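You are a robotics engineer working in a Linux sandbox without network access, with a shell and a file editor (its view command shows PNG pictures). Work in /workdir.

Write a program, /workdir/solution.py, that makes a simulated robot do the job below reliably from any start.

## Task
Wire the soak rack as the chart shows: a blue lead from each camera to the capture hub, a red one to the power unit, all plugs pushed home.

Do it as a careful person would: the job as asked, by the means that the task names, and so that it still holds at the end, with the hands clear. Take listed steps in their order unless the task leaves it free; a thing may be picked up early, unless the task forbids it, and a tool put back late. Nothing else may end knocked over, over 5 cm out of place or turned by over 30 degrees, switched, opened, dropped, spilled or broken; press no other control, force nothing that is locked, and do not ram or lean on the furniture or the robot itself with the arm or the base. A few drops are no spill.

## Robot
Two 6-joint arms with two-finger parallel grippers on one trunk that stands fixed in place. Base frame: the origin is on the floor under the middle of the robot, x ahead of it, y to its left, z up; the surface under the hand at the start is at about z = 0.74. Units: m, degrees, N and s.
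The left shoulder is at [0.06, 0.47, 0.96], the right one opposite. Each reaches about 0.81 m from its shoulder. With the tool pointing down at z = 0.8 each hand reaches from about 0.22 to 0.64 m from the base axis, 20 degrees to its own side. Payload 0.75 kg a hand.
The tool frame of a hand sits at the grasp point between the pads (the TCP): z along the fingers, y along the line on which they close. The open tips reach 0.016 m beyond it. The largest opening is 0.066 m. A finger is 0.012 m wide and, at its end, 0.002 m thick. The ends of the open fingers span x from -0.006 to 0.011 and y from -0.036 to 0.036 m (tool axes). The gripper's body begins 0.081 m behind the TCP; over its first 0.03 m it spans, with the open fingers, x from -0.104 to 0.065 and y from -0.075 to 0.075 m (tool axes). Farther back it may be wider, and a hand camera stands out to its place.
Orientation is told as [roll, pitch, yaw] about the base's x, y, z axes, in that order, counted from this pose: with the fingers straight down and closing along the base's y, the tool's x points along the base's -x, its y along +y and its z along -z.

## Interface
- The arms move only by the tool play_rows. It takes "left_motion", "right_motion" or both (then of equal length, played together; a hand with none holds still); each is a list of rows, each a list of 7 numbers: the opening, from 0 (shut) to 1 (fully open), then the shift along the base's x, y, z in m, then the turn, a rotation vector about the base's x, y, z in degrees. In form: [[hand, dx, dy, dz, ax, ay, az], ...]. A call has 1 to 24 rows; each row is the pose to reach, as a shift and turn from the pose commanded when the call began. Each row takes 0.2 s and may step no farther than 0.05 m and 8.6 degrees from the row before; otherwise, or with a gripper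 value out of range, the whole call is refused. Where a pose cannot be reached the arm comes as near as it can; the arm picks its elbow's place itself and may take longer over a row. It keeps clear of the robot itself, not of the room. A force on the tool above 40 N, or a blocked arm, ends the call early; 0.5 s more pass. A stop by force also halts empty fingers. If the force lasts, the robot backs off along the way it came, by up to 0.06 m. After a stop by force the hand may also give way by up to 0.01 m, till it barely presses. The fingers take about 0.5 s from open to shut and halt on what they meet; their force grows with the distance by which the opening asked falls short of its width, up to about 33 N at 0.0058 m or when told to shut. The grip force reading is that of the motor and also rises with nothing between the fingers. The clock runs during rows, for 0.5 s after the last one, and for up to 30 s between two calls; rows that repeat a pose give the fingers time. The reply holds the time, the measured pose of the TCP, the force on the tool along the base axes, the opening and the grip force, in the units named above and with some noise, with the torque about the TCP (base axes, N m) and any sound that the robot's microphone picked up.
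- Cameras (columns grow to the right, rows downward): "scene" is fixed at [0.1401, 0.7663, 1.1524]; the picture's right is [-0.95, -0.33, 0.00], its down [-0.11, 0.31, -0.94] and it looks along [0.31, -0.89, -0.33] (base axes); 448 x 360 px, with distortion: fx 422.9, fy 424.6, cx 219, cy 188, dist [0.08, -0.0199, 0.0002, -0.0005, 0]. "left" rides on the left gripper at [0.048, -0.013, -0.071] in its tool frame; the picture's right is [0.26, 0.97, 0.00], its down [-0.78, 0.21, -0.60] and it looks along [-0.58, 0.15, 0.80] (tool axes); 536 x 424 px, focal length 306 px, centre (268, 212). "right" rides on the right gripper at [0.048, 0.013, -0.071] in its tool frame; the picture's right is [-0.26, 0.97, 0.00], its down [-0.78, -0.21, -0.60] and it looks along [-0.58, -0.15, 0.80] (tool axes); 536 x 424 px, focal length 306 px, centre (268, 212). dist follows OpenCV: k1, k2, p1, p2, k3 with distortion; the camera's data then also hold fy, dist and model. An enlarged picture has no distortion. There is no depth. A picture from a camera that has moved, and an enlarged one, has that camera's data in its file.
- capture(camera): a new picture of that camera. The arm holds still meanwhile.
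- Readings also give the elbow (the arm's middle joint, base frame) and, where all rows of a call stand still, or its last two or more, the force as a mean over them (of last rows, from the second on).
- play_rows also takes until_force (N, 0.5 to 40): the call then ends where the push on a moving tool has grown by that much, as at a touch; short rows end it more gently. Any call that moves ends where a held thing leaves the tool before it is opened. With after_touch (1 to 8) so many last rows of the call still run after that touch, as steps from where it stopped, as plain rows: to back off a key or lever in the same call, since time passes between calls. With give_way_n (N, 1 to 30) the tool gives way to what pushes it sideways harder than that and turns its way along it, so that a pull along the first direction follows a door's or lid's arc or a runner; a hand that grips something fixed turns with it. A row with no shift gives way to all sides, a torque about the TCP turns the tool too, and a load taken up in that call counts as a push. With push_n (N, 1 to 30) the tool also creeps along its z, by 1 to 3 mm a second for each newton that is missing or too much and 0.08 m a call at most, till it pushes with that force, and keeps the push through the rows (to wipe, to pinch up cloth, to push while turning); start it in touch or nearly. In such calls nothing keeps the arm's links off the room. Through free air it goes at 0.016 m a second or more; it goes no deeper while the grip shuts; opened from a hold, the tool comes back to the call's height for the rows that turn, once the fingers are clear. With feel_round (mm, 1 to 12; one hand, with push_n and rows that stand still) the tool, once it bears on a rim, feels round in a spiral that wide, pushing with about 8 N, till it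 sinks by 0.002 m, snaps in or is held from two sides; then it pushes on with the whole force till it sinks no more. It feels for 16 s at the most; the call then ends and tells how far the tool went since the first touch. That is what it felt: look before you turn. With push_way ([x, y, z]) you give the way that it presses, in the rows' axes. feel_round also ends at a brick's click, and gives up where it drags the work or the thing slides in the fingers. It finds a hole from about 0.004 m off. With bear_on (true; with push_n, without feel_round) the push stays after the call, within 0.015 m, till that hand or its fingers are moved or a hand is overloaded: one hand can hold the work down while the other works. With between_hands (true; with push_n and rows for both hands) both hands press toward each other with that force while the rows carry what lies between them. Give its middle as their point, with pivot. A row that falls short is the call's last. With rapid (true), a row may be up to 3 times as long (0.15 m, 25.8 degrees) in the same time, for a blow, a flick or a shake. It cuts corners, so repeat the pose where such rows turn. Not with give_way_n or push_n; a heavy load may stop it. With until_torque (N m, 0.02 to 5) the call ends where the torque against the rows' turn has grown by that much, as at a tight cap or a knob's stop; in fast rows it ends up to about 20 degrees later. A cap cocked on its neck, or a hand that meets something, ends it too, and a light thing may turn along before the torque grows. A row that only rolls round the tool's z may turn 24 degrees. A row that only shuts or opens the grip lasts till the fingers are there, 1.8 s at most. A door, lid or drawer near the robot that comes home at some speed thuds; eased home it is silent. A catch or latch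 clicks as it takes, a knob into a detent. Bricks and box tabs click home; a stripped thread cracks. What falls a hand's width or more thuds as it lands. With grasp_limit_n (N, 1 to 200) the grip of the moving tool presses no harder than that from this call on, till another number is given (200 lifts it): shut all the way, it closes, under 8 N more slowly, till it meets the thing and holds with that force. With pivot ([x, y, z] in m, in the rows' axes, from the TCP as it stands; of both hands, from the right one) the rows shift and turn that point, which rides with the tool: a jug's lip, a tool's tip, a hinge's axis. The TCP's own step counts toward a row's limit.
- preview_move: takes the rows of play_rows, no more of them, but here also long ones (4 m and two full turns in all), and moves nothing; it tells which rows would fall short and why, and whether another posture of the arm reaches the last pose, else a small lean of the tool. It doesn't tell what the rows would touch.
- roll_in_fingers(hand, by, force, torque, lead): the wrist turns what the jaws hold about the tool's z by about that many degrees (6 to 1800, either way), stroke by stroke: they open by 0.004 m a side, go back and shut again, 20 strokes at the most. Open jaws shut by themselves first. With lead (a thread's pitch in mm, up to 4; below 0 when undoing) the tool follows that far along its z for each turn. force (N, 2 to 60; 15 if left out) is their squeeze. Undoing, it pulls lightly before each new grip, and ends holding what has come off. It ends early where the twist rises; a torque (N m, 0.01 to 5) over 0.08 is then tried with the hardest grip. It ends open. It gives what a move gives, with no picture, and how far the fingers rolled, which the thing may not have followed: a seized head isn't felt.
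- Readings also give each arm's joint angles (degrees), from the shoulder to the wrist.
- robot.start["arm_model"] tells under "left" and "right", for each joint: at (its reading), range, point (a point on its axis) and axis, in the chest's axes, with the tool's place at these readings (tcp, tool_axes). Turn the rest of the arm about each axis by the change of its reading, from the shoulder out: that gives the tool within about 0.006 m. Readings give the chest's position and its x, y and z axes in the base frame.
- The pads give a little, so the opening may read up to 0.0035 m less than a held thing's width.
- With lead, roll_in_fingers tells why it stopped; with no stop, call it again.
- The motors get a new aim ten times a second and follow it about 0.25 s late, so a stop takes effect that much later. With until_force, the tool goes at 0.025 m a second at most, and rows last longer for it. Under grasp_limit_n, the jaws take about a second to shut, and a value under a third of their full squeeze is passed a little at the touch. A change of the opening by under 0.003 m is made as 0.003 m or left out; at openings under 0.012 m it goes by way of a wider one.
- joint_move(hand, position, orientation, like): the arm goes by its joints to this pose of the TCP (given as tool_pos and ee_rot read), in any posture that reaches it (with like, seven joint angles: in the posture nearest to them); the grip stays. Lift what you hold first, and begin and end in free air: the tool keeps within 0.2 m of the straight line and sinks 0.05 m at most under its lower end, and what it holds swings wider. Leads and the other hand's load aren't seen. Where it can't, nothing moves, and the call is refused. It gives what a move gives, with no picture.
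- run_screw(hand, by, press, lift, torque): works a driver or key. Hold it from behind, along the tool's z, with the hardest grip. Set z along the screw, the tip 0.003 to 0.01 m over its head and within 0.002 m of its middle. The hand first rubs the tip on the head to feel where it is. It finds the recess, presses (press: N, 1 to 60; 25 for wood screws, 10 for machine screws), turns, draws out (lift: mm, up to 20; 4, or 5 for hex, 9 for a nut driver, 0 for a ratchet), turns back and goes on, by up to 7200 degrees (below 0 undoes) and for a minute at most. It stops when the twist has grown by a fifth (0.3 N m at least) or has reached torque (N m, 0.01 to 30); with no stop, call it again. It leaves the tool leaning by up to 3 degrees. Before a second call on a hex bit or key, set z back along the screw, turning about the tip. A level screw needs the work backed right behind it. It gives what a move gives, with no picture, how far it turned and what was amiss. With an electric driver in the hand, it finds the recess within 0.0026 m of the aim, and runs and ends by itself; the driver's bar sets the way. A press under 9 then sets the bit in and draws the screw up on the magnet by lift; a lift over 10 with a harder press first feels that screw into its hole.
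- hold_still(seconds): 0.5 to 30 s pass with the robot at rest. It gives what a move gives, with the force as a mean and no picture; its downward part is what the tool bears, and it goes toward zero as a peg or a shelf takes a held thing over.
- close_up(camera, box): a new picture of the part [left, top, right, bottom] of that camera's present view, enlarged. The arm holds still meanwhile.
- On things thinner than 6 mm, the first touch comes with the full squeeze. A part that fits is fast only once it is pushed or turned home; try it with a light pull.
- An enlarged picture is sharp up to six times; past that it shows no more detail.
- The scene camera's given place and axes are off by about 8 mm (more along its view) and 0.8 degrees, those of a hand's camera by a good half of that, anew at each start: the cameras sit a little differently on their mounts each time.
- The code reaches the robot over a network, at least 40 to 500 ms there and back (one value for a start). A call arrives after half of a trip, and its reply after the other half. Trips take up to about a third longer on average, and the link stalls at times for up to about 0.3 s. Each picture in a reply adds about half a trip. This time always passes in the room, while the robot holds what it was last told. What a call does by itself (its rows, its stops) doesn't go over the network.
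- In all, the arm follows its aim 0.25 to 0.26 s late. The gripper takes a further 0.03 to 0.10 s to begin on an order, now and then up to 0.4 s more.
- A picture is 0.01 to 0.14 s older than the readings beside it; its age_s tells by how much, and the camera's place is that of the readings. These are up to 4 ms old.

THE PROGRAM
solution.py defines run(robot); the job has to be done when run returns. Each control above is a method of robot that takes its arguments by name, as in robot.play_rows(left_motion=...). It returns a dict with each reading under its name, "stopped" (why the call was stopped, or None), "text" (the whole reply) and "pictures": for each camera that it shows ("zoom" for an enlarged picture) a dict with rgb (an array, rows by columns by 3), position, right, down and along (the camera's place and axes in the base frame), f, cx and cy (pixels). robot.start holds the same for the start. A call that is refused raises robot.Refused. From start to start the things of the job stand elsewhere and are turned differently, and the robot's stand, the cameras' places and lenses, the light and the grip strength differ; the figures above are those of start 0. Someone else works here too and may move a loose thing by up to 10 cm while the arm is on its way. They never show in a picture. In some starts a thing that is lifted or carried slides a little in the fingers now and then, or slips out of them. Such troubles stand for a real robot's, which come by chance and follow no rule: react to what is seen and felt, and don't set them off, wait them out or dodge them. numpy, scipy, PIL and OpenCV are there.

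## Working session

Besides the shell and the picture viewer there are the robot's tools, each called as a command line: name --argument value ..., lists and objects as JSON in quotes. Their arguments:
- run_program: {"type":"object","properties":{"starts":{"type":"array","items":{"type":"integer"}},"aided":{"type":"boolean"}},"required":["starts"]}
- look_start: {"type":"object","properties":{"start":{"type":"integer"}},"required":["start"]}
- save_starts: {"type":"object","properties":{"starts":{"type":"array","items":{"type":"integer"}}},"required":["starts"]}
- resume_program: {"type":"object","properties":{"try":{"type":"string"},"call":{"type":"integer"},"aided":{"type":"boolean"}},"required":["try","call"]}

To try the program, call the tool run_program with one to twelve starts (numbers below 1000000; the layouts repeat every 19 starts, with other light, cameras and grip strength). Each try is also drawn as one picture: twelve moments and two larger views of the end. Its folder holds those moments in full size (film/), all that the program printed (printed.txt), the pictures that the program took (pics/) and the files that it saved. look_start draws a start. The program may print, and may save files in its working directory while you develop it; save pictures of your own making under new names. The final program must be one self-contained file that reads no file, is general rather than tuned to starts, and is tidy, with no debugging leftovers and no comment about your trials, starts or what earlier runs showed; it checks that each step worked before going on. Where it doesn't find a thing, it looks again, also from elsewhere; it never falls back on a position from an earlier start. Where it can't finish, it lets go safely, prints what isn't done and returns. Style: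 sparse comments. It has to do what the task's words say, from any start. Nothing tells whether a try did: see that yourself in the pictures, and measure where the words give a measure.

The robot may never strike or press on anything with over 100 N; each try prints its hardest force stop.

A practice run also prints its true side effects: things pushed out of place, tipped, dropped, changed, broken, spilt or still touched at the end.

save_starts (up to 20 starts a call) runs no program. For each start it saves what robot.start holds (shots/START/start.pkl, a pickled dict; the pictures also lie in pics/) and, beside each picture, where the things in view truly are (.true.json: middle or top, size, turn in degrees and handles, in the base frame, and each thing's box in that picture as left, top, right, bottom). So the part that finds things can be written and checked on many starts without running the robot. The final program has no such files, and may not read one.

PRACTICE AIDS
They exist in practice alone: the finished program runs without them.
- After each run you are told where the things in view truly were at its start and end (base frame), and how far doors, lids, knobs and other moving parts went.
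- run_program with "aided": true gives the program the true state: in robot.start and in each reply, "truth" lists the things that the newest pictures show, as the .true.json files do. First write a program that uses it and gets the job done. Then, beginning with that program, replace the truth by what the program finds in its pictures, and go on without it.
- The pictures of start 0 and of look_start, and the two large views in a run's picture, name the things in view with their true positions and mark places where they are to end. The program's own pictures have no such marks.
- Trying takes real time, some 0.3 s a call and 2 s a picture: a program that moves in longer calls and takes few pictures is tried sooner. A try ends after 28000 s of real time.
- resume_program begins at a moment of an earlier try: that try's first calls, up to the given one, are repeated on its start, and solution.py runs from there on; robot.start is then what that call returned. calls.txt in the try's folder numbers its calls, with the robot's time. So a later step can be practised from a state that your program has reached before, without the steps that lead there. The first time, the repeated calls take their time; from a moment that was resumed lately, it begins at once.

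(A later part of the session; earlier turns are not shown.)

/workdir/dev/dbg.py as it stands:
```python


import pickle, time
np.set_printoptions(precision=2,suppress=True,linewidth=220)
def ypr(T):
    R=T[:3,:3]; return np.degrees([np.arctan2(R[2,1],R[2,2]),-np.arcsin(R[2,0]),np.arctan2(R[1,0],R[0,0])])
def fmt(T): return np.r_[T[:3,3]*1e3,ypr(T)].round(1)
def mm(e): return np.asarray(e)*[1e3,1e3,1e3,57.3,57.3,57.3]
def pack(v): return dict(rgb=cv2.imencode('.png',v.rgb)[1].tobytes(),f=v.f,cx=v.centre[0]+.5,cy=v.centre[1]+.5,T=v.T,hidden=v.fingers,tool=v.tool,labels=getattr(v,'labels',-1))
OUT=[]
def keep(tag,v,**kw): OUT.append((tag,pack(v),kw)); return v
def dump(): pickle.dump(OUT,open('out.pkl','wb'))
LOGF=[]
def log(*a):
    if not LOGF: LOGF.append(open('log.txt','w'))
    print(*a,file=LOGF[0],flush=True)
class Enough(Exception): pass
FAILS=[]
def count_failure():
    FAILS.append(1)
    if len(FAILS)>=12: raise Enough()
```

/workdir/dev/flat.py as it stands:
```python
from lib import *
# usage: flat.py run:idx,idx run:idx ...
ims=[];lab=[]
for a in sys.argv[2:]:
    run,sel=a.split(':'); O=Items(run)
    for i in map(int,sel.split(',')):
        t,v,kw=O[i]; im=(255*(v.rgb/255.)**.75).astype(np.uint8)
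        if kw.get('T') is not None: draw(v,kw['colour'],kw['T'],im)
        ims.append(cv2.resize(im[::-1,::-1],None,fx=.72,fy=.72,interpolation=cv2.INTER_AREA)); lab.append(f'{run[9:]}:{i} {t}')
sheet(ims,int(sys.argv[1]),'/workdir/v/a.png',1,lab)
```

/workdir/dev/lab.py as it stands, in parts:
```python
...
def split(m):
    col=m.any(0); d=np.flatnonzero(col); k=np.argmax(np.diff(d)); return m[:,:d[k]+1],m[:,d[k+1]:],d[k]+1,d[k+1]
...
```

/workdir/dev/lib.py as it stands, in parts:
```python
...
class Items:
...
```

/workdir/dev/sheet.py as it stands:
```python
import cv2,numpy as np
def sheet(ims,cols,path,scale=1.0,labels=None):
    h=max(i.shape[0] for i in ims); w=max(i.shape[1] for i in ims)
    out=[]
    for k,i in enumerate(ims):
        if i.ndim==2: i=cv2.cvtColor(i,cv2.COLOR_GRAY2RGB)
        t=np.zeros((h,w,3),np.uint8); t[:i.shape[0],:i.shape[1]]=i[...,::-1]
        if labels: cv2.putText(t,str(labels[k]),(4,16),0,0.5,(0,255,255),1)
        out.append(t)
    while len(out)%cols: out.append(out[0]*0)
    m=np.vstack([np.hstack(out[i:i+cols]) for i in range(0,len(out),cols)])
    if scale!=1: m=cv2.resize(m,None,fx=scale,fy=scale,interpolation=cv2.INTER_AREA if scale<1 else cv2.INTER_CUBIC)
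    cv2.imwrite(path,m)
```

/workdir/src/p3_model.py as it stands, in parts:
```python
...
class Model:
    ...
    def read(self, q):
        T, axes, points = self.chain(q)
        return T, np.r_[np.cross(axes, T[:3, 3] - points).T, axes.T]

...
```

View /workdir/v/a.png

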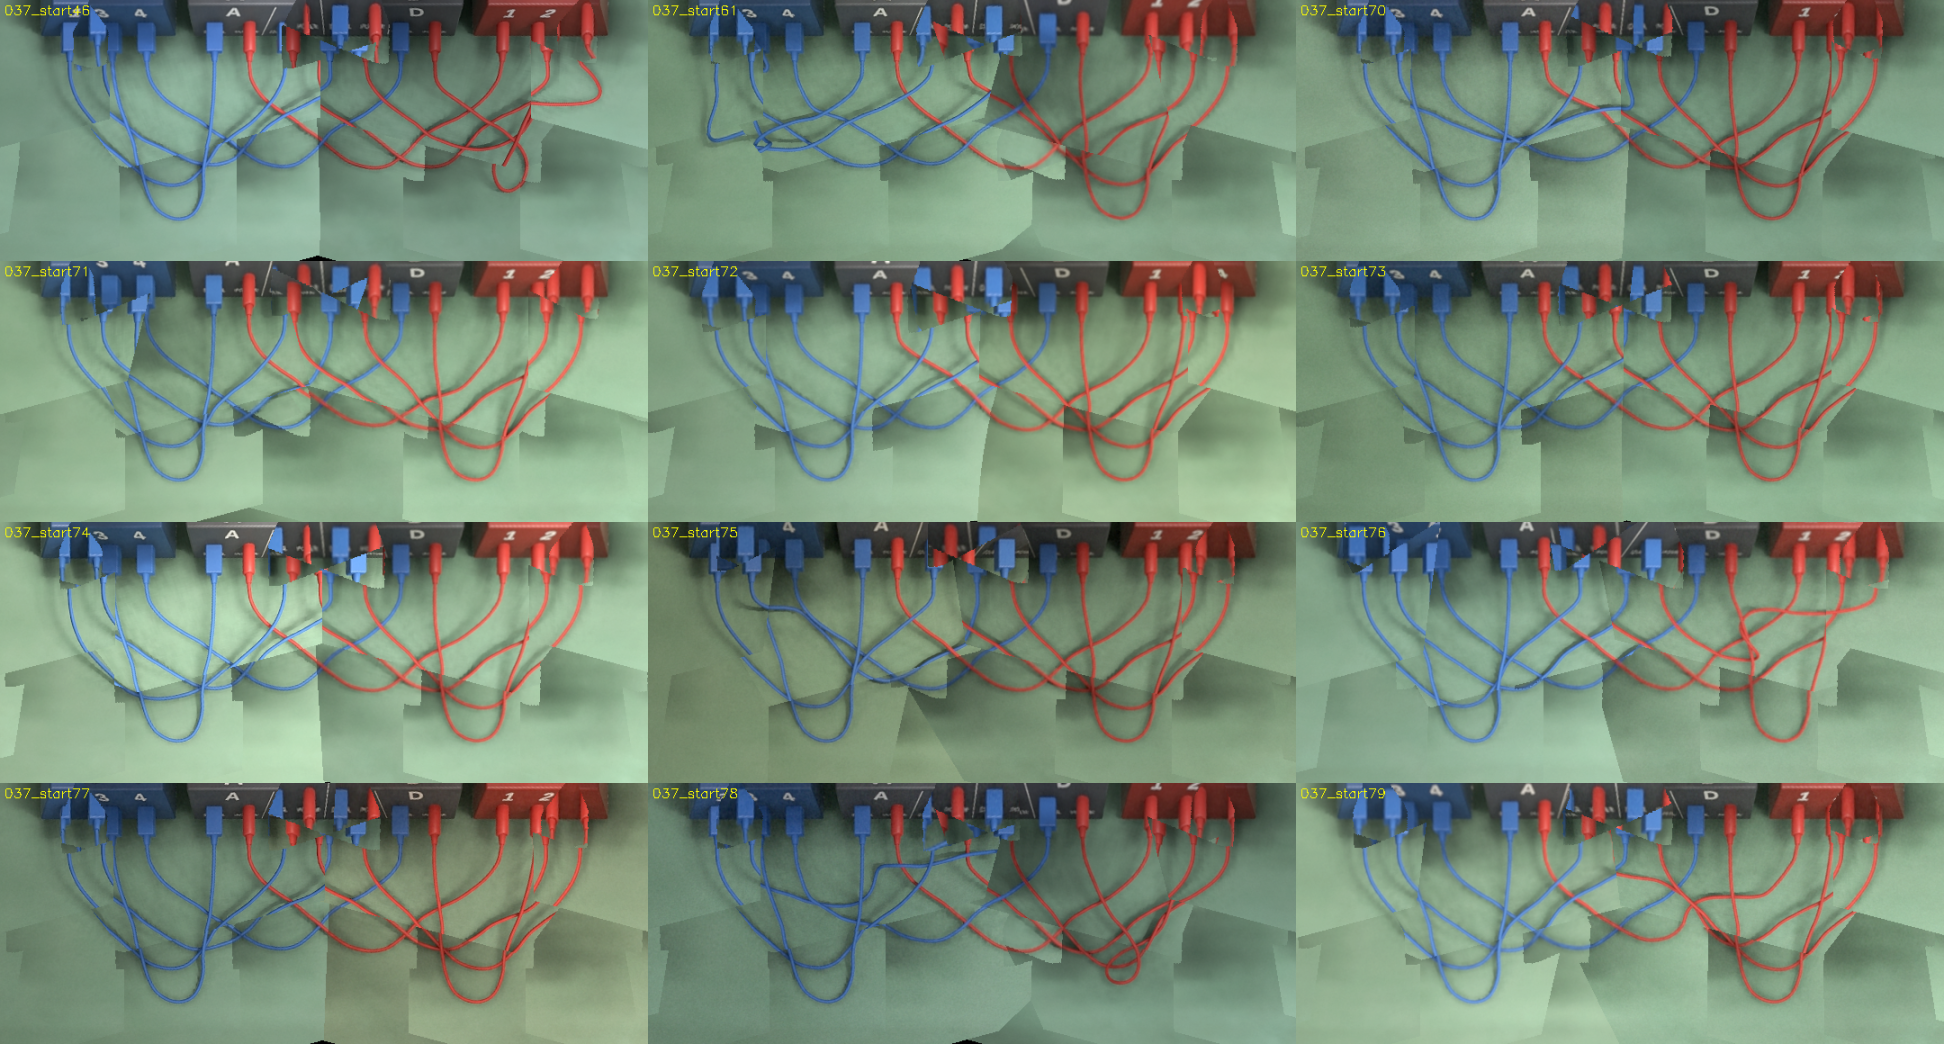

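```bash
cd /workdir/dev && python3 - <<'EOF'
from lib import *
for run,a,b in (('037_start46',170,178),('037_start61',234,243)):
    O=Items(run); print(run,[(i,O.tags[i]) for i in range(a,b)])
EOF
sed -n 335,362p ../runs/037_start76/log.txt | cut -c1-200; sed -n 345,372p ../runs/037_start78/log.txt | cut -c1-200;  python3 flat.py 4 037_start46:172,173,174,175,176,177,191,192 037_start61:235,236,238,239,240,241,242,243
```

```text
037_start46 [(170, 'survey'), (171, 'survey'), (172, 'over'), (173, 'close'), (174, 'hover'), (175, 'held'), (176, 'held'), (177, 'home')]
037_start61 [(234, 'over'), (235, 'close'), (236, 'hover'), (237, 'neck'), (238, 'over'), (239, 'close'), (240, 'hover'), (241, 'held'), (242, 'over')]
  plan ('right', np.float64(-41.42482678570597))
  grip -14 30 21.0
  hover [-0.2  0.3  0.4 -0.4 -0.5  0. ] 1.0
  at [ 0.55 -0.27  0.14  0.09 -0.16 -0.  ] 7.667146945882678
  closed 0.0149
  held [  1.8   0.4  -0.4  -0.3 -14.4  -0.6] 0.88 labels 6 play [ 0.   -0.01 -0.01 -0.03  0.03 -0.02] tip in plug [-16.12  -0.58   3.44]
  lined [30.68 -0.6   5.83  0.62 14.46  0.58] 6
  held [ 0.1  0.  -0.  -0.2 -0.2  0. ] 0.9 labels 6 play [-0.   -0.01  0.   -0.    0.04  0.01] tip in plug [-16.19  -0.59   3.52]
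  lined [26.4  -0.21 -1.22  0.16  0.26 -0.09] 6
    step [-10.38  -0.67   0.74] [-12.4, -17.2, 2.5]
    step [-7.41  0.19  0.39] [-12.6, -17.5, 2.9]
    step [-4.13  0.   -0.55] [-13.0, -18.3, 2.0]
    step [-2.32  1.21  0.03] [-13.3, -18.2, 2.9]
    step [ 0.79 -0.31 -0.54] [-9.5, -12.7, 1.9]
    step [ 1.96 -0.26 -0.92] [-12.5, -17.7, 2.3]
    push 3 [ 3.45 -0.02 -0.93] [-0.23 -0.25  0.12] [-10.3, -8.7, 2.5] False
    push 6.5 [ 5.67  0.35 -1.11] [-0.58 -0.3   0.51] [-12.5, -5.1, 4.3] False
      STOP stopped in row 5 (right hand): the force on the tool passed its limit at 40 N (the readings are from after the stop); the commanded pose is now the measured one [-21.4  50.6  51.3 178.5  26
    slack [ 9.21  0.2  -0.64]
      STOP stopped in row 4 (right hand): the force on the tool passed its limit at 40 N (the readings are from after the stop); the commanded pose is now the measured one [ -29.4   53.1   55.9  178. 
  FAILED the right arm stopped in row 4 (right hand): the force on the tool passed its limit at 40 N (the readings are from after the stop); the commanded pose is now the measured one
      anchor right [-0.1   2.5   0.27 -0.06  0.18  0.01] None
== blue plug for camera B [-171.   30.    5.    0.   -0.    0.] t 1312.8 pic 140
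  close [-170.7   22.3    6.4   16.9   -1.6  -34.6] 0.98 True
  room 21.0 12.5 0
  plan ('right', np.float64(-43.598286914745316))
  grip -14 30 21.0
  hover [-0.   0.2  0.4 -0.6  1.4 -0.5] 1.0
  closed 0.0147
== blue plug for camera C [-156.    0.    5.    0.   -0.    0.] t 1428.6 pic 138
  leaning [-182.2   38.7   13.2  -55.9   -9.7   57.4] 0.84 0.05
  close [-190.3    3.1    5.2    2.    -0.3  171.4] 0.05 False
  moved blue plug for camera C [-156.    0.    5.    0.   -0.    0.] [-178.9   39.9    5.2    0.7   -0.4   55.5] 0.82
  close [-180.8   38.1    6.5    5.3   -1.8   56.1] 0.73 True
  room -2.0 2.0 0
  plan False
  relay left -20 0 0 True [-186.  -45.    5.    0.   -0.    0.]
  grip -37 11 2.0
  hover [  0.5   1.2   6.6 -66.7 -10.4   1. ] 0.56
  at [-0.26  0.96 -0.04  0.11  0.21  0.24] 0
  closed 0.0046
  FAILED it cannot be laid there
== blue plug for camera C [-157.3  -80.9    5.     0.    -0.   -25. ] t 1555.0 pic 156
  close [-154.9  -69.     4.7   -1.     4.8   -1.9] 0.96 True
  room 12.5 -2.9 0
  plan ('left', np.float64(-17.21173311109423))
  grip -14 30 12.5
  hover [-0.2 -0.3  0.5 -0.8  2.9  0.1] 0.99
  at [-0.25  0.14  0.05 -0.05  0.12  0.05] 0.0
  closed 0.0149
  held [-0.4 -1.1 -0.6  0.2 -0.5 -0.6] 0.99 labels 2 play [ 0.01  0.01  0.   -0.01 -0.02 -0.02] tip in plug [-13.52   0.95  -2.91]
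  lined [26.29  2.09  0.29 -0.36  0.33  0.83] 14
    step [-11.79   0.15  -0.02] [-9.5, 11.9, 2.8]
    step [-5.61 -0.55  0.4 ] [-2.4, 1.3, 2.5]
    step [-4.86  0.79 -0.05] [-7.9, 8.3, 3.9]
    step [-2.88  1.13 -0.48] [-10.0, 11.2, 2.8]
```

View /workdir/v/a.png

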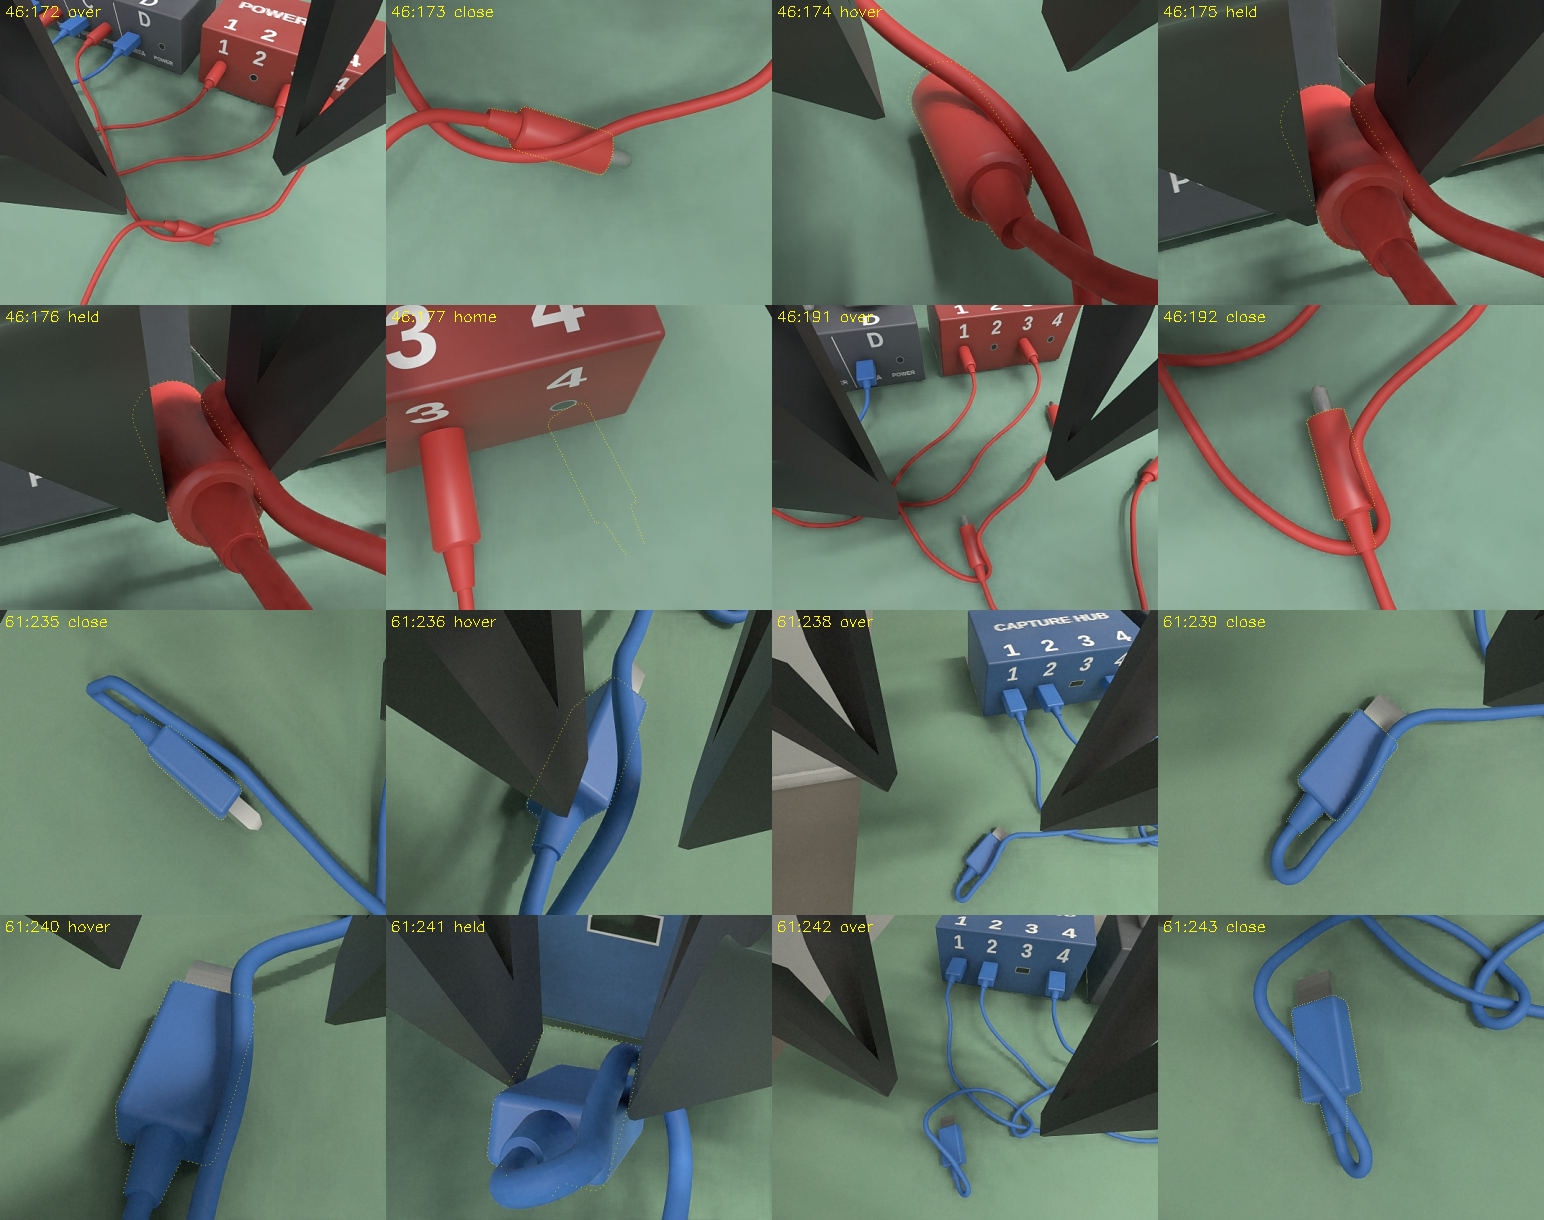

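```bash
cd /workdir/dev && cat > t53.py <<'EOF'
from lib import *
import re,os
rows=[]
for f in sorted(glob.glob('/workdir/runs/0*/log.txt')):
    if f[14:17] not in ('021','024','028','031','032','037'): continue
    L=open(f).read().splitlines()
    st=[i for i,l in enumerate(L) if l.startswith('== ')]+[len(L)]
    for a,b in zip(st,st[1:]):
        B=L[a:b]
        g=[l for l in B if l.startswith('  grip')]; h=[l for l in B if l.startswith('  held')]; c=[l for l in B if l.startswith('  close ')]; hv=[l for l in B if l.startswith('  hover')]
        if g and h:
            sh=lambda l: float(l.split(']')[1].split()[0])
            rows.append((f[14:25],L[a].split('pic')[1],min(99,float(g[0].split()[3])),sh(c[-1]),sh(hv[-1]),sh(h[0]),[l.strip()[:50] for l in B if 'FAILED' in l or 'pop' in l]))
print(len(rows))
A=np.array([r[2:6] for r in rows]); print(np.percentile(A,[0.5,1,2,5,10,50],axis=0))
for r in sorted(rows,key=lambda r:r[5]):
    if r[2]<3 or r[5]<0.72 or r[6] or r[4]<0.75: print(r)
EOF
python3 t53.py
```

```text
1065
[[-0.47  0.81  0.76  0.5 ]
 [-0.3   0.87  0.84  0.69]
 [ 1.1   0.91  0.89  0.78]
 [ 5.42  0.95  0.94  0.82]
 [ 9.5   0.98  0.98  0.87]
 [20.6   0.99  1.    0.96]]
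('037_start61', ' 238', -0.5, 0.76, 0.72, 0.3, ['FAILED it could not be made out in the fingers'])
('028_start41', ' 107', 6.0, 0.91, 0.92, 0.33, ['FAILED it could not be made out in the fingers'])
('032_start59', ' 129', 22.3, 0.96, 1.0, 0.4, ['FAILED it could not be made out in the fingers'])
('028_start42', ' 297', -0.2, 0.81, 0.68, 0.41, ['FAILED it could not be made out in the fingers'])
('021_start21', ' 125', 5.5, 0.73, 1.0, 0.48, ['FAILED it could not be made out in the fingers'])
('032_start61', ' 125', 22.3, 0.94, 1.0, 0.49, ['FAILED it could not be made out in the fingers'])
('031_start51', ' 118', 1.0, 1.0, 0.99, 0.53, ['FAILED it could not be made out in the fingers'])
('037_start46', ' 158', 1.0, 0.84, 0.61, 0.56, ['FAILED it could not be made out in the fingers', "['heard: pop']"])
('031_start46', ' 167', -0.1, 0.87, 0.85, 0.58, ['FAILED it sits badly in the fingers', "['heard: pop, thud']"])
('028_start42', ' 135', 5.8, 0.78, 1.0, 0.63, [])
('032_start68', ' 136', 20.6, 0.99, 0.99, 0.67, [])
('037_start46', ' 191', -0.6, 0.75, 0.69, 0.7, [])
('028_start39', ' 205', 9.5, 0.97, 0.94, 0.79, ["['heard: pop']"])
('024_start27', ' 168', 1.1, 0.92, 0.86, 0.86, [])
('024_start32', ' 205', 19.6, 0.98, 1.0, 0.86, ['FAILED it sits badly in the fingers'])
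('031_start51', ' 122', 20.5, 1.0, 1.0, 0.87, ['FAILED it sits badly in the fingers'])
('032_start68', ' 85', -0.4, 0.86, 0.92, 0.87, [])
('031_start49', ' 85', -0.3, 0.98, 0.99, 0.88, [])
('032_start59', ' 123', -0.4, 0.98, 1.0, 0.88, [])
('037_start76', ' 135', 21.0, 0.99, 1.0, 0.88, ['FAILED the right arm stopped in row 4 (right hand)'])
('031_start53', ' 166', 18.5, 0.99, 1.0, 0.89, ['FAILED it is not right home'])
('031_start44', ' 83', 1.1, 0.86, 1.0, 0.9, [])
('031_start48', ' 253', 1.6, 0.88, 0.88, 0.9, [])
('024_start27', ' 139', 99, 0.99, 1.0, 0.91, ['FAILED it sits badly in the fingers'])
('032_start59', ' 147', -0.8, 0.96, 1.0, 0.91, [])
('024_start24', ' 87', 21.0, 1.0, 0.89, 0.92, ['FAILED it sits badly in the fingers'])
('031_start49', ' 95', 20.0, 0.99, 1.0, 0.92, ['FAILED it sits badly in the fingers'])
('032_start57', ' 112', 21.5, 1.0, 0.96, 0.92, ['FAILED it sits badly in the fingers'])
('024_start24', ' 128', 17.7, 0.99, 1.0, 0.93, ['FAILED it sits badly in the fingers'])
('031_start51', ' 158', 19.2, 0.99, 1.0, 0.93, ['FAILED it sits badly in the fingers'])
('032_start69', ' 134', 1.0, 0.95, 0.92, 0.93, [])
('037_start70', ' 120', -0.4, 1.0, 1.0, 0.93, [])
('024_start24', ' 91', 21.0, 0.96, 1.0, 0.94, ['FAILED it sits badly in the fingers'])
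('024_start30', ' 92', -0.4, 0.98, 0.98, 0.94, [])
('031_start45', ' 148', 1.4, 0.9, 1.0, 0.94, [])
('031_start48', ' 169', -2.4, 0.96, 0.98, 0.94, [])
('031_start50', ' 138', -0.6, 0.9, 0.94, 0.94, [])
('032_start60', ' 132', 21.1, 0.98, 0.72, 0.94, [])
('031_start49', ' 168', 20.7, 0.99, 1.0, 0.95, ['FAILED it is not right home'])
('024_start23', ' 95', 0.5, 0.99, 1.0, 0.96, [])
('024_start24', ' 96', 21.0, 0.98, 0.89, 0.96, ['FAILED it sits badly in the fingers'])
('031_start53', ' 127', 21.0, 0.98, 1.0, 0.96, ["['heard: pop']", 'FAILED it is not right home'])
('024_start24', ' 150', 21.0, 0.98, 1.0, 0.97, ['FAILED the right arm stopped in row 2 (right hand)'])
('024_start26', ' 148', 1.1, 0.93, 1.0, 0.97, [])
('024_start30', ' 209', 5.1, 0.98, 0.98, 0.97, ["['heard: pop']"])
('024_start30', ' 249', 2.5, 0.97, 0.91, 0.97, [])
('031_start48', ' 189', -0.3, 0.93, 0.77, 0.97, [])
('037_start61', ' 165', -0.7, 0.99, 1.0, 0.97, [])
('032_start59', ' 168', -0.1, 0.98, 1.0, 0.98, [])
('024_start24', ' 104', 21.1, 0.94, 1.0, 0.99, ['FAILED it sits badly in the fingers'])
('024_start24', ' 108', 8.4, 0.98, 0.96, 0.99, ['FAILED it sits badly in the fingers'])
('024_start24', ' 116', 21.1, 0.98, 0.99, 0.99, ['FAILED it sits badly in the fingers'])
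('032_start61', ' 159', 2.0, 0.98, 0.98, 0.99, [])
('021_start20', ' 204', 10.0, 0.98, 0.98, 1.0, ["['heard: pop']"])
('021_start25', ' 83', 1.1, 0.94, 0.98, 1.0, [])
('024_start22', ' 196', 5.8, 0.99, 1.0, 1.0, ["['heard: pop']"])
('024_start24', ' 83', 9.5, 0.96, 1.0, 1.0, ['FAILED it sits badly in the fingers'])
('024_start24', ' 112', 18.7, 0.99, 1.0, 1.0, ['FAILED it sits badly in the fingers'])
('024_start24', ' 120', 17.6, 0.94, 1.0, 1.0, ['FAILED it sits badly in the fingers'])
('024_start24', ' 124', 21.0, 0.92, 1.0, 1.0, ['FAILED it sits badly in the fingers'])
('032_start59', ' 96', 17.9, 1.0, 0.98, 1.0, ['FAILED the left arm stopped in row 2 (left hand): ', "['heard: pop']"])
```

```bash
cd /workdir/dev && cat > t54.py <<'EOF'
import glob,re
for f in sorted(glob.glob('/workdir/runs/0*/log.txt')):
    if f[14:17] not in ('021','024','028','031','032','037'): continue
    L=open(f).read().splitlines(); snap=False; stop=False; name=''
    for i,l in enumerate(L):
        if l.startswith('== '): name=l[3:35]
        if l.startswith('  lined') or l.startswith('  closed'): snap=stop=False
        if 'snap' in l or 'click' in l: snap=True
        if 'STOP' in l: stop=True
        if l.startswith('    slack') and not snap:
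            print(f[14:25],name,l.strip(),'STOP' if stop else '',[x.strip()[:60] for x in L[i+1:i+3]])
EOF
python3 t54.py; grep -c STOP ../runs/037*/log.txt; grep -h -B3 STOP ../runs/037*/log.txt | grep -v "step" | cut -c1-110 | head -70
```

```text
021_start21 blue plug for camera D [-169.2   slack [ 1.36 -1.23  0.07]  ['held [ 0.   0.  -0.1  0.   0.1  0. ] 0.97 labels 2 play [-0.', 'lined [26.25 -0.51 -3.04  0.02 -0.08 -0.27] 7']
021_start21 blue plug for camera D [-169.2   slack [ 1.49 -1.66  0.06]  ['held [-0.1  0.   0.3 -0.  -0.5  0.1] 0.99 labels 4 play [ 0.', 'lined [27.67  1.06 -3.43  0.01  0.61 -0.12] 7']
021_start25 blue plug for camera A [-15.2 34 slack [ 0.42 -4.01 -1.9 ]  ['held [-0.   0.   0.  -0.  -0.1  0.1] 1.0 labels 0 play [0. 0', 'lined [28.42  3.03 -2.71  0.26  0.16 -0.02] 13']
021_start25 blue plug for camera A [-15.2 34 slack [ 1.15 -0.52 -0.51]  ['held [-0.   0.   0.   0.  -0.2  0.1] 1.0 labels 1 play [ 0. ', 'lined [26.21  2.84 -2.87  0.17  0.41 -0.1 ] 13']
021_start25 blue plug for camera A [-15.2 34 slack [ 3.49 -0.47 -0.29]  ['held [-0.   0.  -0.  -0.   0.1  0.1] 0.99 labels 0 play [0. ', 'lined [26.72  0.76 -1.9   0.26 -0.24  0.27] 13']
021_start25 blue plug for camera A [-15.2 34 slack [ 0.63 -0.98 -1.57]  ['held [-0.   0.  -0.1 -0.   0.5  0.1] 1.0 labels 0 play [0. 0', 'lined [27.83  1.23 -1.02  0.38 -0.61  0.43] 13']
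021_start25 blue plug for camera A [-15.2 34 slack [ 0.16 -4.69 -3.68] STOP ['anchor left [-0.26  2.49  0.52  0.34  0.25 -0.31] None', 'held [-0.  -0.   0.   0.  -0.1 -0. ] 1.0 labels 0 play [0. 0']
021_start25 blue plug for camera A [-15.2 34 slack [ 1.03 -0.45  0.63]  ['held [-0.  -0.   0.1  0.1 -0.1  0. ] 0.99 labels 0 play [0. ', 'lined [26.99  1.91 -2.05  0.1   0.07 -0.04] 13']
021_start28 red plug for camera B [-169.4 -1 slack [ 4.08  1.11 -0.1 ]  ['held [ 0.1 -0.1  0.1 -0.  -0.8 -0.1] 0.94 labels 1 play [-0.', 'lined [27.04 -1.19 -2.45 -0.09  0.56  0.31] 7']
021_start32 blue plug for camera B [-166.1   slack [-0.13 -0.72  0.47]  ['held [-0.2  0.1  0.3 -0.3 -0.8  0.5] 1.0 labels 2 play [ 0.0', 'lined [27.58  1.39 -4.27  0.51  0.77 -0.29] 9']
021_start33 blue plug for hub port 4 [-167.  slack [ 2.16 -0.12 -0.14]  ['held [-0.   0.   0.  -0.2 -0.   0.2] 0.99 labels 4 play [ 0.', 'lined [26.17  0.73 -3.16  0.11  0.15 -0.1 ] 14']
021_start33 blue plug for camera A [-167.1   slack [ 1.37 -1.06 -0.4 ]  ['held [-0.2  0.2  0.3 -0.1 -0.7  0.8] 0.99 labels 1 play [-0.', 'lined [26.22  1.35 -2.97  0.22  0.83 -0.88] 10']
021_start33 blue plug for hub port 3 [-168.9 slack [ 0.48 -0.87 -0.07]  ['held [ 0.   0.   0.  -0.2 -0.2 -0. ] 1.0 labels 3 play [-0. ', 'lined [25.34  0.74 -3.49  0.08  0.23 -0.14] 14']
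021_start33 blue plug for hub port 3 [-168.9 slack [ 0.9  -0.59 -0.45]  ['held [-0.   0.   0.1 -0.2 -0.3  0. ] 0.99 labels 3 play [ 0.', 'lined [26.5   0.82 -3.12  0.06  0.38  0.09] 14']
024_start22 blue plug for camera C [-169.1   slack [ 1.66  0.72 -0.79]  ['held [ 0.  -0.1 -0.1  0.2 -0.1 -0.3] 1.0 labels 4 play [ 0. ', 'lined [26.07 -1.56 -3.87 -0.35  0.14  0.2 ] 14']
024_start22 blue plug for camera B [-186.    slack [ 1.45  0.84 -0.85]  ['held [ 0.  -0.1  0.4 -0.2 -1.9 -0.1] 0.99 labels 6 play [ 0.', 'lined [26.43 -2.11 -4.56 -0.08  2.04  0.07] 5']
024_start24 blue plug for camera C [-111.    slack [-5.75  6.24 -4.45]  ['held [-1.1  0.4  0.6  0.1  0.6 -0. ] 1.0 labels 8 play [ 0. ', 'FAILED it sits badly in the fingers']
024_start24 blue plug for camera C [-111.  - slack [-6.24  8.19 -5.52]  ['held [-0.6  0.1  0.4  0.2  0.2 -0.3] 1.0 labels 8 play [ 0.0', 'lined [28.17 -2.46 -2.34 -0.06 -0.35  0.21] 14']
024_start24 blue plug for camera C [-111.  - slack [-6.66  8.26 -5.84]  ['held [-0.1 -0.   0.1 -0.1 -0.  -0.1] 1.0 labels 8 play [ 0. ', 'lined [27.51 -1.71 -1.72 -0.02  0.21 -0.23] 14']
024_start24 blue plug for camera C [-111.  - slack [-6.64  8.28 -4.92]  ['held [-0.  -0.   0.  -0.1 -0.2 -0. ] 1.0 labels 8 play [ 0. ', 'lined [27.01 -1.38 -1.64  0.14  0.09 -0.02] 14']
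024_start24 blue plug for camera C [-111.  - slack [  0.49   2.81 -12.89]  ['held [ -5.9   0.    9.5  -0.3 -33.8   0.1] 0.99 labels 8 pla', 'FAILED it sits badly in the fingers']
024_start24 blue plug for camera D [-111.  - slack [-5.85  6.28 -6.85]  ['held [-0.8  0.1  0.7 -0.  -0.7 -0.4] 1.0 labels 6 play [ 0. ', 'lined [28.17 -2.17 -1.77 -0.12  0.71  0.41] 14']
024_start24 blue plug for camera D [-111.  - slack [-6.63  7.77 -7.4 ] STOP ['anchor right [-0.3   1.92  0.01  0.35  0.   -0.38] None', 'held [-0.2 -0.   0.3 -0.2 -0.6 -0.2] 1.0 labels 5 play [ 0. ']
024_start29 blue plug for camera C [-170.1   slack [ 0.43 -1.03 -0.2 ]  ['held [-0.1 -0.   0.2 -0.2 -0.4  0.2] 0.96 labels 2 play [-0.', 'lined [27.    1.62 -4.23  0.29  0.44 -0.06] 5']
024_start29 blue plug for camera C [-170.1   slack [ 0.7  -1.21 -0.15] STOP ['anchor left [-0.06  2.59 -0.09  0.22  0.44 -0.19] None', 'held [ 0.   0.  -0.   0.  -0.1  0. ] 0.96 labels 3 play [ 0.']
024_start30 blue plug for hub port 2 [ -1.2  slack [ 2.01 -0.33 -2.44]  ['held [-0.1  0.3  0.2 -0.4 -0.7  1. ] 1.0 labels 3 play [-0.0', 'lined [26.88  0.88 -1.63  0.55  0.81 -0.92] 14']
024_start31 blue plug for camera C [-186.    slack [ 4.73  0.38 -1.33]  ['held [-0.2 -0.1  0.6  0.1 -1.9 -0.4] 0.99 labels 7 play [-0.', 'lined [27.47 -1.37 -3.8  -0.24  1.93  0.44] 10']
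024_start31 blue plug for camera C [-186.    slack [ 0.58  1.12 -0.3 ]  ['held [ 0.  -0.   0.   0.  -0.2  0. ] 1.0 labels 6 play [ 0. ', 'lined [27.32 -0.9  -3.06 -0.11  0.08 -0.11] 10']
028_start32 blue plug for camera A [-67.1 34 slack [ 2.19 -1.51 -0.24]  ['held [-0.1 -0.   0.1 -0.  -0.1  0. ] 1.0 labels 1 play [-0. ', 'lined [27.23  3.02 -2.81  0.42  0.17  0.23] 14']
028_start35 blue plug for camera B [-168.9   slack [ 5.6  -1.28 -0.76]  ['held [ 0.   0.  -0.  -0.3 -0.2  0. ] 0.99 labels 1 play [ 0.', 'lined [28.64  1.87 -1.94  0.49  0.31  0.11] 9']
028_start37 blue plug for camera B [-172.3   slack [3.98 1.05 0.36]  ['held [-0.1 -0.1 -0.1  0.   0.  -0.3] 0.9 labels 6 play [ 0.0', 'lined [27.74 -1.3  -2.56 -0.3   0.01  0.25] 10']
028_start38 red plug for power unit port 4 [ slack [ 6.78  1.35 -2.04]  ['held [-0.9 -0.4  1.1 -0.  -5.1 -0.7] 0.92 labels 4 play [ 0.', 'lined [28.81 -1.55 -1.55 -0.12  4.87  0.62] 14']
028_start42 blue plug for camera D [-167.9   slack [ 2.56 -1.84 -1.  ]  ['held [ 0.1  0.1  0.1 -0.1 -0.8  0.2] 0.94 labels 1 play [ 0.', 'lined [26.97  1.73 -2.52  0.54  0.72 -0.18] 4']
028_start42 blue plug for camera D [-167.9   slack [ 2.69 -1.72 -1.51]  ['held [-0.2  0.   0.5  0.  -1.3  0.2] 0.94 labels 1 play [ 0.', 'lined [28.2   2.35 -2.92  0.22  1.27 -0.02] 3']
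031_start45 blue plug for camera B [-167.    slack [ 2.44 -1.29 -1.37]  ['held [-0.4 -0.   1.3 -0.5 -3.2  0.1] 0.94 labels 1 play [ 0.', 'lined [28.58  2.19 -3.01  0.72  2.95  0.18] 11']
031_start48 blue plug for hub port 4 [ -0.4  slack [10.75 -1.04 -1.37]  ['home [-0.3 -0.5  0.1  0.7 -0.4  0.1] 0.98', '== blue plug for camera B [-0.3 52.5 32.   1.4  0.2 -0.2] t ']
031_start48 blue plug for camera B [-0.3 52. slack [10.27 -0.89 -0.14]  ['home [ 0.2 -0.3 -0.  -0.2  0.  -0.1] 0.99', '== blue plug for hub port 3 [ -0.5 222.7  31.9   0.   -0.1  ']
031_start48 blue plug for hub port 3 [ -0.5  slack [ 9.9  -0.66 -0.09]  ['home [ 0.4 -0.1 -0.1 -0.3  0.2 -0.1] 0.99', 'home [ 0.1 -0.1 -0.2  0.2 -0.  -0.4] 0.99']
031_start49 red plug for camera D [  -0.5 -1 slack [10.15 -0.73 -1.66]  ['home [ 0.8  0.1  0.2 -0.  -0.2 -0.5] 0.99', '== red plug for power unit port 2 [-162.4 -370.5    5.3    0']
031_start49 blue plug for hub port 2 [ -0.8  slack [10.32  0.34 -2.28]  ['home [-0.6 -0.5  0.1  1.4 -0.5  0.4] 0.98', '== blue plug for camera C [ -0.3 -17.8  32.2  -0.1   0.3  -4']
031_start49 blue plug for camera C [ -0.3 -1 slack [ 9.35 -0.31 -0.86]  ['home [ 0.3  0.4  0.1  0.4 -0.2 -0.2] 1.0', 'home [ 0.6 -0.1 -0.1 -0.  -0.1 -0.5] 1.0']
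031_start51 red plug for power unit port 4 [ slack [ 7.02  0.33 -0.03]  ['held [-0.  -0.  -0.1  0.   0.3  0. ] 0.99 labels 2 play [-0.', 'lined [25.79 -0.48 -0.29  0.15 -0.23 -0.2 ] 13']
031_start51 red plug for power unit port 4 [ slack [ 7.55  0.28 -0.27]  ['held [-0.   0.   0.   0.   0.1  0.1] 0.98 labels 2 play [ 0.', 'lined [25.74  0.89 -1.33  0.14 -0.1  -0.08] 13']
031_start51 red plug for power unit port 4 [ slack [ 7.05  1.98 -0.83] STOP ['anchor right [-0.05  1.93 -0.01 -0.1  -0.25 -0.  ] None', 'held [-0.1 -0.   0.5  0.  -2.  -0. ] 0.98 labels 2 play [-0.']
031_start52 red plug for power unit port 4 [ slack [ 8.8   1.04 -2.33]  ['held [-3.6 -0.2  1.5  0.1 -4.  -0.2] 0.88 labels 4 play [ 0.', 'lined [28.88  0.58 -2.51 -0.04  3.79  0.31] 14']
031_start53 blue plug for camera A [ -0.1 12 slack [10.36 -1.25  0.02]  ['home [ 0.6 -0.4 -0.2 -1.3  0.4 -0.3] 0.98', '== blue plug for hub port 3 [-167.6  347.3    4.1    1.7    ']
031_start53 red plug for camera B [-0.7 17.6 slack [10.43  0.38 -0.39] STOP ['anchor right [-0.19  2.15  0.89  0.19 -0.17 -0.28] None', 'home [ 0.2  0.1  0.2 -0.1 -0.4  0.5] 0.99']
031_start55 blue plug for camera B [-169.7   slack [ 2.3  -1.01 -0.23]  ['held [-0.   0.1  0.   0.  -0.1  0.1] 0.97 labels 2 play [ 0.', 'lined [25.9   2.37 -2.72  0.33 -0.03 -0.26] 14']
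032_start66 red plug for power unit port 2 [ slack [ 5.48  0.94 -0.71]  ['held [ 1.2 -0.5  0.5  0.1 -6.5  0.1] 0.88 labels 4 play [-0.', 'lined [26.35  0.1   0.41  0.32  6.38 -0.19] 14']
032_start69 blue plug for camera A [-77.6 35 slack [ 3.75 -0.11  0.58]  ['held [ 0.  -0.1  0.   0.  -0.  -0.2] 1.0 labels 2 play [-0. ', 'lined [26.69  1.97 -2.66  0.19  0.02  0.22] 14']
032_start69 blue plug for camera A [-77.6 35 slack [ 0.74 -1.12 -0.31]  ['held [-0.1 -0.   0.2 -0.  -0.7 -0.1] 1.0 labels 2 play [ 0.0', 'lined [27.86  2.16 -3.06  0.15  0.64  0.07] 14']
037_start61 blue plug for camera D [-169.5   slack [ 1.91 -1.75 -0.89] STOP ['anchor left [-0.22  2.29  0.33  0.25 -0.08 -0.4 ] None', 'held [-0.1 -0.   0.   0.  -0.  -0.1] 0.99 labels 3 play [ 0.']
037_start70 red plug for power unit port 4 [ slack [ 9.14  1.17 -2.47] STOP ['anchor right [-0.31  1.71  0.22  0.33 -0.59 -0.21] None', 'held [-2.4 -0.3  1.3  0.1 -5.3 -0.4] 0.87 labels 4 play [ 0.']
037_start70 blue plug for hub port 2 [ -0.3  slack [10.62  0.13 -0.07]  ['home [ 0.3 -0.3 -0.1 -0.1  0.2  0. ] 1.0', 'home [ 0.2 -0.1 -0.3  0.6 -0.1 -0.1] 0.97']
037_start75 blue plug for camera C [-171.    slack [ 6.41  0.69 -0.48] STOP ['anchor right [-0.26  2.2   0.31  0.19 -0.32 -0.03] None', 'held [-0.2  0.1  0.2 -0.  -0.5  0.3] 0.92 labels 4 play [ 0.']
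037_start75 blue plug for camera B [-172.3   slack [ 2.09  1.59 -0.23]  ['held [-0.8  0.1  0.2 -0.1  0.6 -0.1] 0.91 labels 5 play [-0.', 'lined [27.83 -2.29 -3.2  -0.09 -0.64 -0.27] 11']
037_start75 blue plug for camera C [ -1.5 -1 slack [10.81  0.49  0.24]  ['home [0.4 0.2 0.1 1.4 0.2 0. ] 1.0', 'home [ 0.4 -0.1 -0.3  0.2 -0.1 -0.6] 0.99']
037_start76 blue plug for camera B [-172.3   slack [ 9.21  0.2  -0.64] STOP ['STOP stopped in row 4 (right hand): the force on the tool pa', 'FAILED the right arm stopped in row 4 (right hand): the forc']
037_start78 blue plug for camera C [-157.3   slack [ 1.16 -2.36 -0.75]  ['held [ 0.   0.1  0.1 -0.1 -0.4  0.5] 0.99 labels 2 play [ 0.', 'lined [27.17  1.67 -1.34  0.16  0.22 -0.54] 14']
037_start79 red plug for camera A [-171.6    slack [ 6.16  1.57 -1.93]  ['held [-0.  -0.1  1.7  0.1 -5.7 -0.3] 0.93 labels 1 play [ 0.', 'lined [ 26.7    1.24  -3.07 -11.98   5.42   2.27] 4']
../runs/037_start46/log.txt:1
../runs/037_start61/log.txt:1
../runs/037_start70/log.txt:1
../runs/037_start71/log.txt:0
../runs/037_start72/log.txt:1
../runs/037_start73/log.txt:2
../runs/037_start74/log.txt:1
../runs/037_start75/log.txt:1
../runs/037_start76/log.txt:3
../runs/037_start77/log.txt:2
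../runs/037_start78/log.txt:0
../runs/037_start79/log.txt:2
    push 6.5 [ 5.96 -0.99 -0.81] [ 0.07 -0.2  -0.59] [-15.6, 6.0, 6.1] False
       ['heard: snap']
    push 10 [10.85 -0.47 -0.47] [ 0.54  0.07 -0.37] [-19.8, 6.9, 4.8] True
      STOP stopped in row 5 (left hand): the force on the tool passed its limit at 40 N (the readings are from
--
    push 3 [ 2.11 -1.73 -0.96] [-0.24 -0.32 -0.04] [-23.2, 22.9, 6.4] False
      STOP stopped in row 5 (left hand): the force on the tool passed its limit at 40 N (the readings are from
--
    push 6.5 [ 5.51  1.12 -0.56] [-0.48  0.2   0.12] [-22.9, -5.4, 9.2] False
    push 10 [ 6.29  1.11 -1.4 ] [-0.58  0.1   0.19] [-26.1, -4.1, 10.4] False
    push 14 [ 7.11  1.35 -2.25] [-0.77  0.2   0.43] [-33.4, -5.2, 9.2] False
      STOP stopped in row 3 (right hand): the force on the tool passed its limit at 40 N (the readings are fro
--
    push 6.5 [ 5.72  0.46 -1.26] [-0.13 -0.33  0.64] [-20.1, -11.8, 5.2] False
       ['heard: snap']
    push 10 [10.55  0.05 -1.37] [-0.4  -0.24  0.33] [-18.3, -7.1, 4.4] True
      STOP stopped in row 4 (right hand): the force on the tool passed its limit at 40 N (the readings are fro
--
    push 6.5 [ 3.67  0.28 -0.75] [-0.35 -0.36  0.59] [-18.6, -11.9, 8.9] False
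       ['heard: snap']
    push 10 [10.33 -0.44 -0.34] [-0.62  0.26  0.26] [-17.4, -5.1, 4.2] True
      STOP stopped in row 5 (right hand): the force on the tool passed its limit at 40 N (the readings are fro
--
    push 6.5 [ 5.36 -0.95 -0.54] [ 0.13 -0.22 -0.17] [-26.0, 19.6, 3.6] False
       ['heard: snap']
    push 10 [10.62 -0.27 -0.38] [ 0.71  0.01 -0.27] [-22.5, 11.6, 2.8] True
      STOP stopped in row 5 (left hand): the force on the tool passed its limit at 40 N (the readings are from
--
    push 10 [ 6.95  0.6  -0.93] [ 0.76 -0.22 -0.35] [-25.5, 14.1, 3.1] False
       ['heard: snap']
    push 14 [11.61  0.93 -1.03] [ 0.87 -0.14 -0.22] [-18.6, 2.6, 4.3] True
      STOP stopped in row 4 (left hand): the force on the tool passed its limit at 40 N (the readings are from
--
    push 6.5 [ 4.22  0.58 -0.69] [-0.16 -0.2   0.22] [-26.0, -16.4, 7.5] False
    push 10 [ 5.85  0.42 -0.51] [-0.7  -0.34  0.57] [-20.5, -6.7, 2.9] False
    push 14 [ 6.57  0.56 -0.37] [-0.8  -0.25  0.53] [-31.2, -12.4, 5.1] False
      STOP stopped in row 2 (right hand): the force on the tool passed its limit at 40 N (the readings are fro
--
    push 3 [ 3.45 -0.02 -0.93] [-0.23 -0.25  0.12] [-10.3, -8.7, 2.5] False
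    push 6.5 [ 5.67  0.35 -1.11] [-0.58 -0.3   0.51] [-12.5, -5.1, 4.3] False
      STOP stopped in row 5 (right hand): the force on the tool passed its limit at 40 N (the readings are fro
    slack [ 9.21  0.2  -0.64]
      STOP stopped in row 4 (right hand): the force on the tool passed its limit at 40 N (the readings are fro
--
    push 10 [ 5.68  0.64 -0.89] [-0.05 -0.26  0.08] [-22.1, -15.5, 4.2] False
    push 14 [ 8.77 -0.05 -0.95] [-0.14 -0.35 -0.2 ] [-21.7, -10.1, -0.2] False
       ['heard: snap']
      STOP stopped in row 4 (right hand): the arm was blocked; the commanded pose is now the measured one [-23
--
    push 10 [ 6.61  1.77 -0.35] [-0.46 -0.31  0.34] [-27.1, -16.8, 4.7] False
    push 14 [ 7.18  2.   -0.51] [-0.64 -0.4   0.35] [-23.1, -6.0, 3.4] False
       ['heard: snap']
      STOP stopped in row 4 (right hand): the arm was blocked; the commanded pose is now the measured one [ -1
--
    push 6.5 [ 6.13  1.48 -0.24] [-0.35 -0.05  0.19] [-8.9, -0.1, 4.1] False
       ['heard: snap']
    push 10 [11.05  1.22 -0.09] [-0.76  0.21  0.03] [-16.6, -3.9, 0.0] True
      STOP stopped in row 5 (right hand): the force on the tool passed its limit at 40 N (the readings are fro
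--
    push 6.5 [ 5.75  0.57 -0.1 ] [-0.07 -0.49  0.51] [-24.4, -18.3, 5.5] False
       ['heard: snap']
    push 10 [11.2   0.59 -0.55] [-0.58 -0.25  0.41] [-5.2, 9.6, 4.7] True
      STOP stopped in row 6 (right hand): the force on the tool passed its limit at 40 N (the readings are fro
--
    push 6.5 [ 5.12 -0.87 -0.51] [ 0.19 -0.38 -0.31] [-19.9, 12.1, 6.5] False
       ['heard: snap']
    push 10 [10.25 -0.72 -0.35] [ 0.59 -0.17 -0.15] [-20.1, 5.8, 5.5] True
      STOP stopped in row 4 (left hand): the force on the tool passed its limit at 40 N (the readings are from
```

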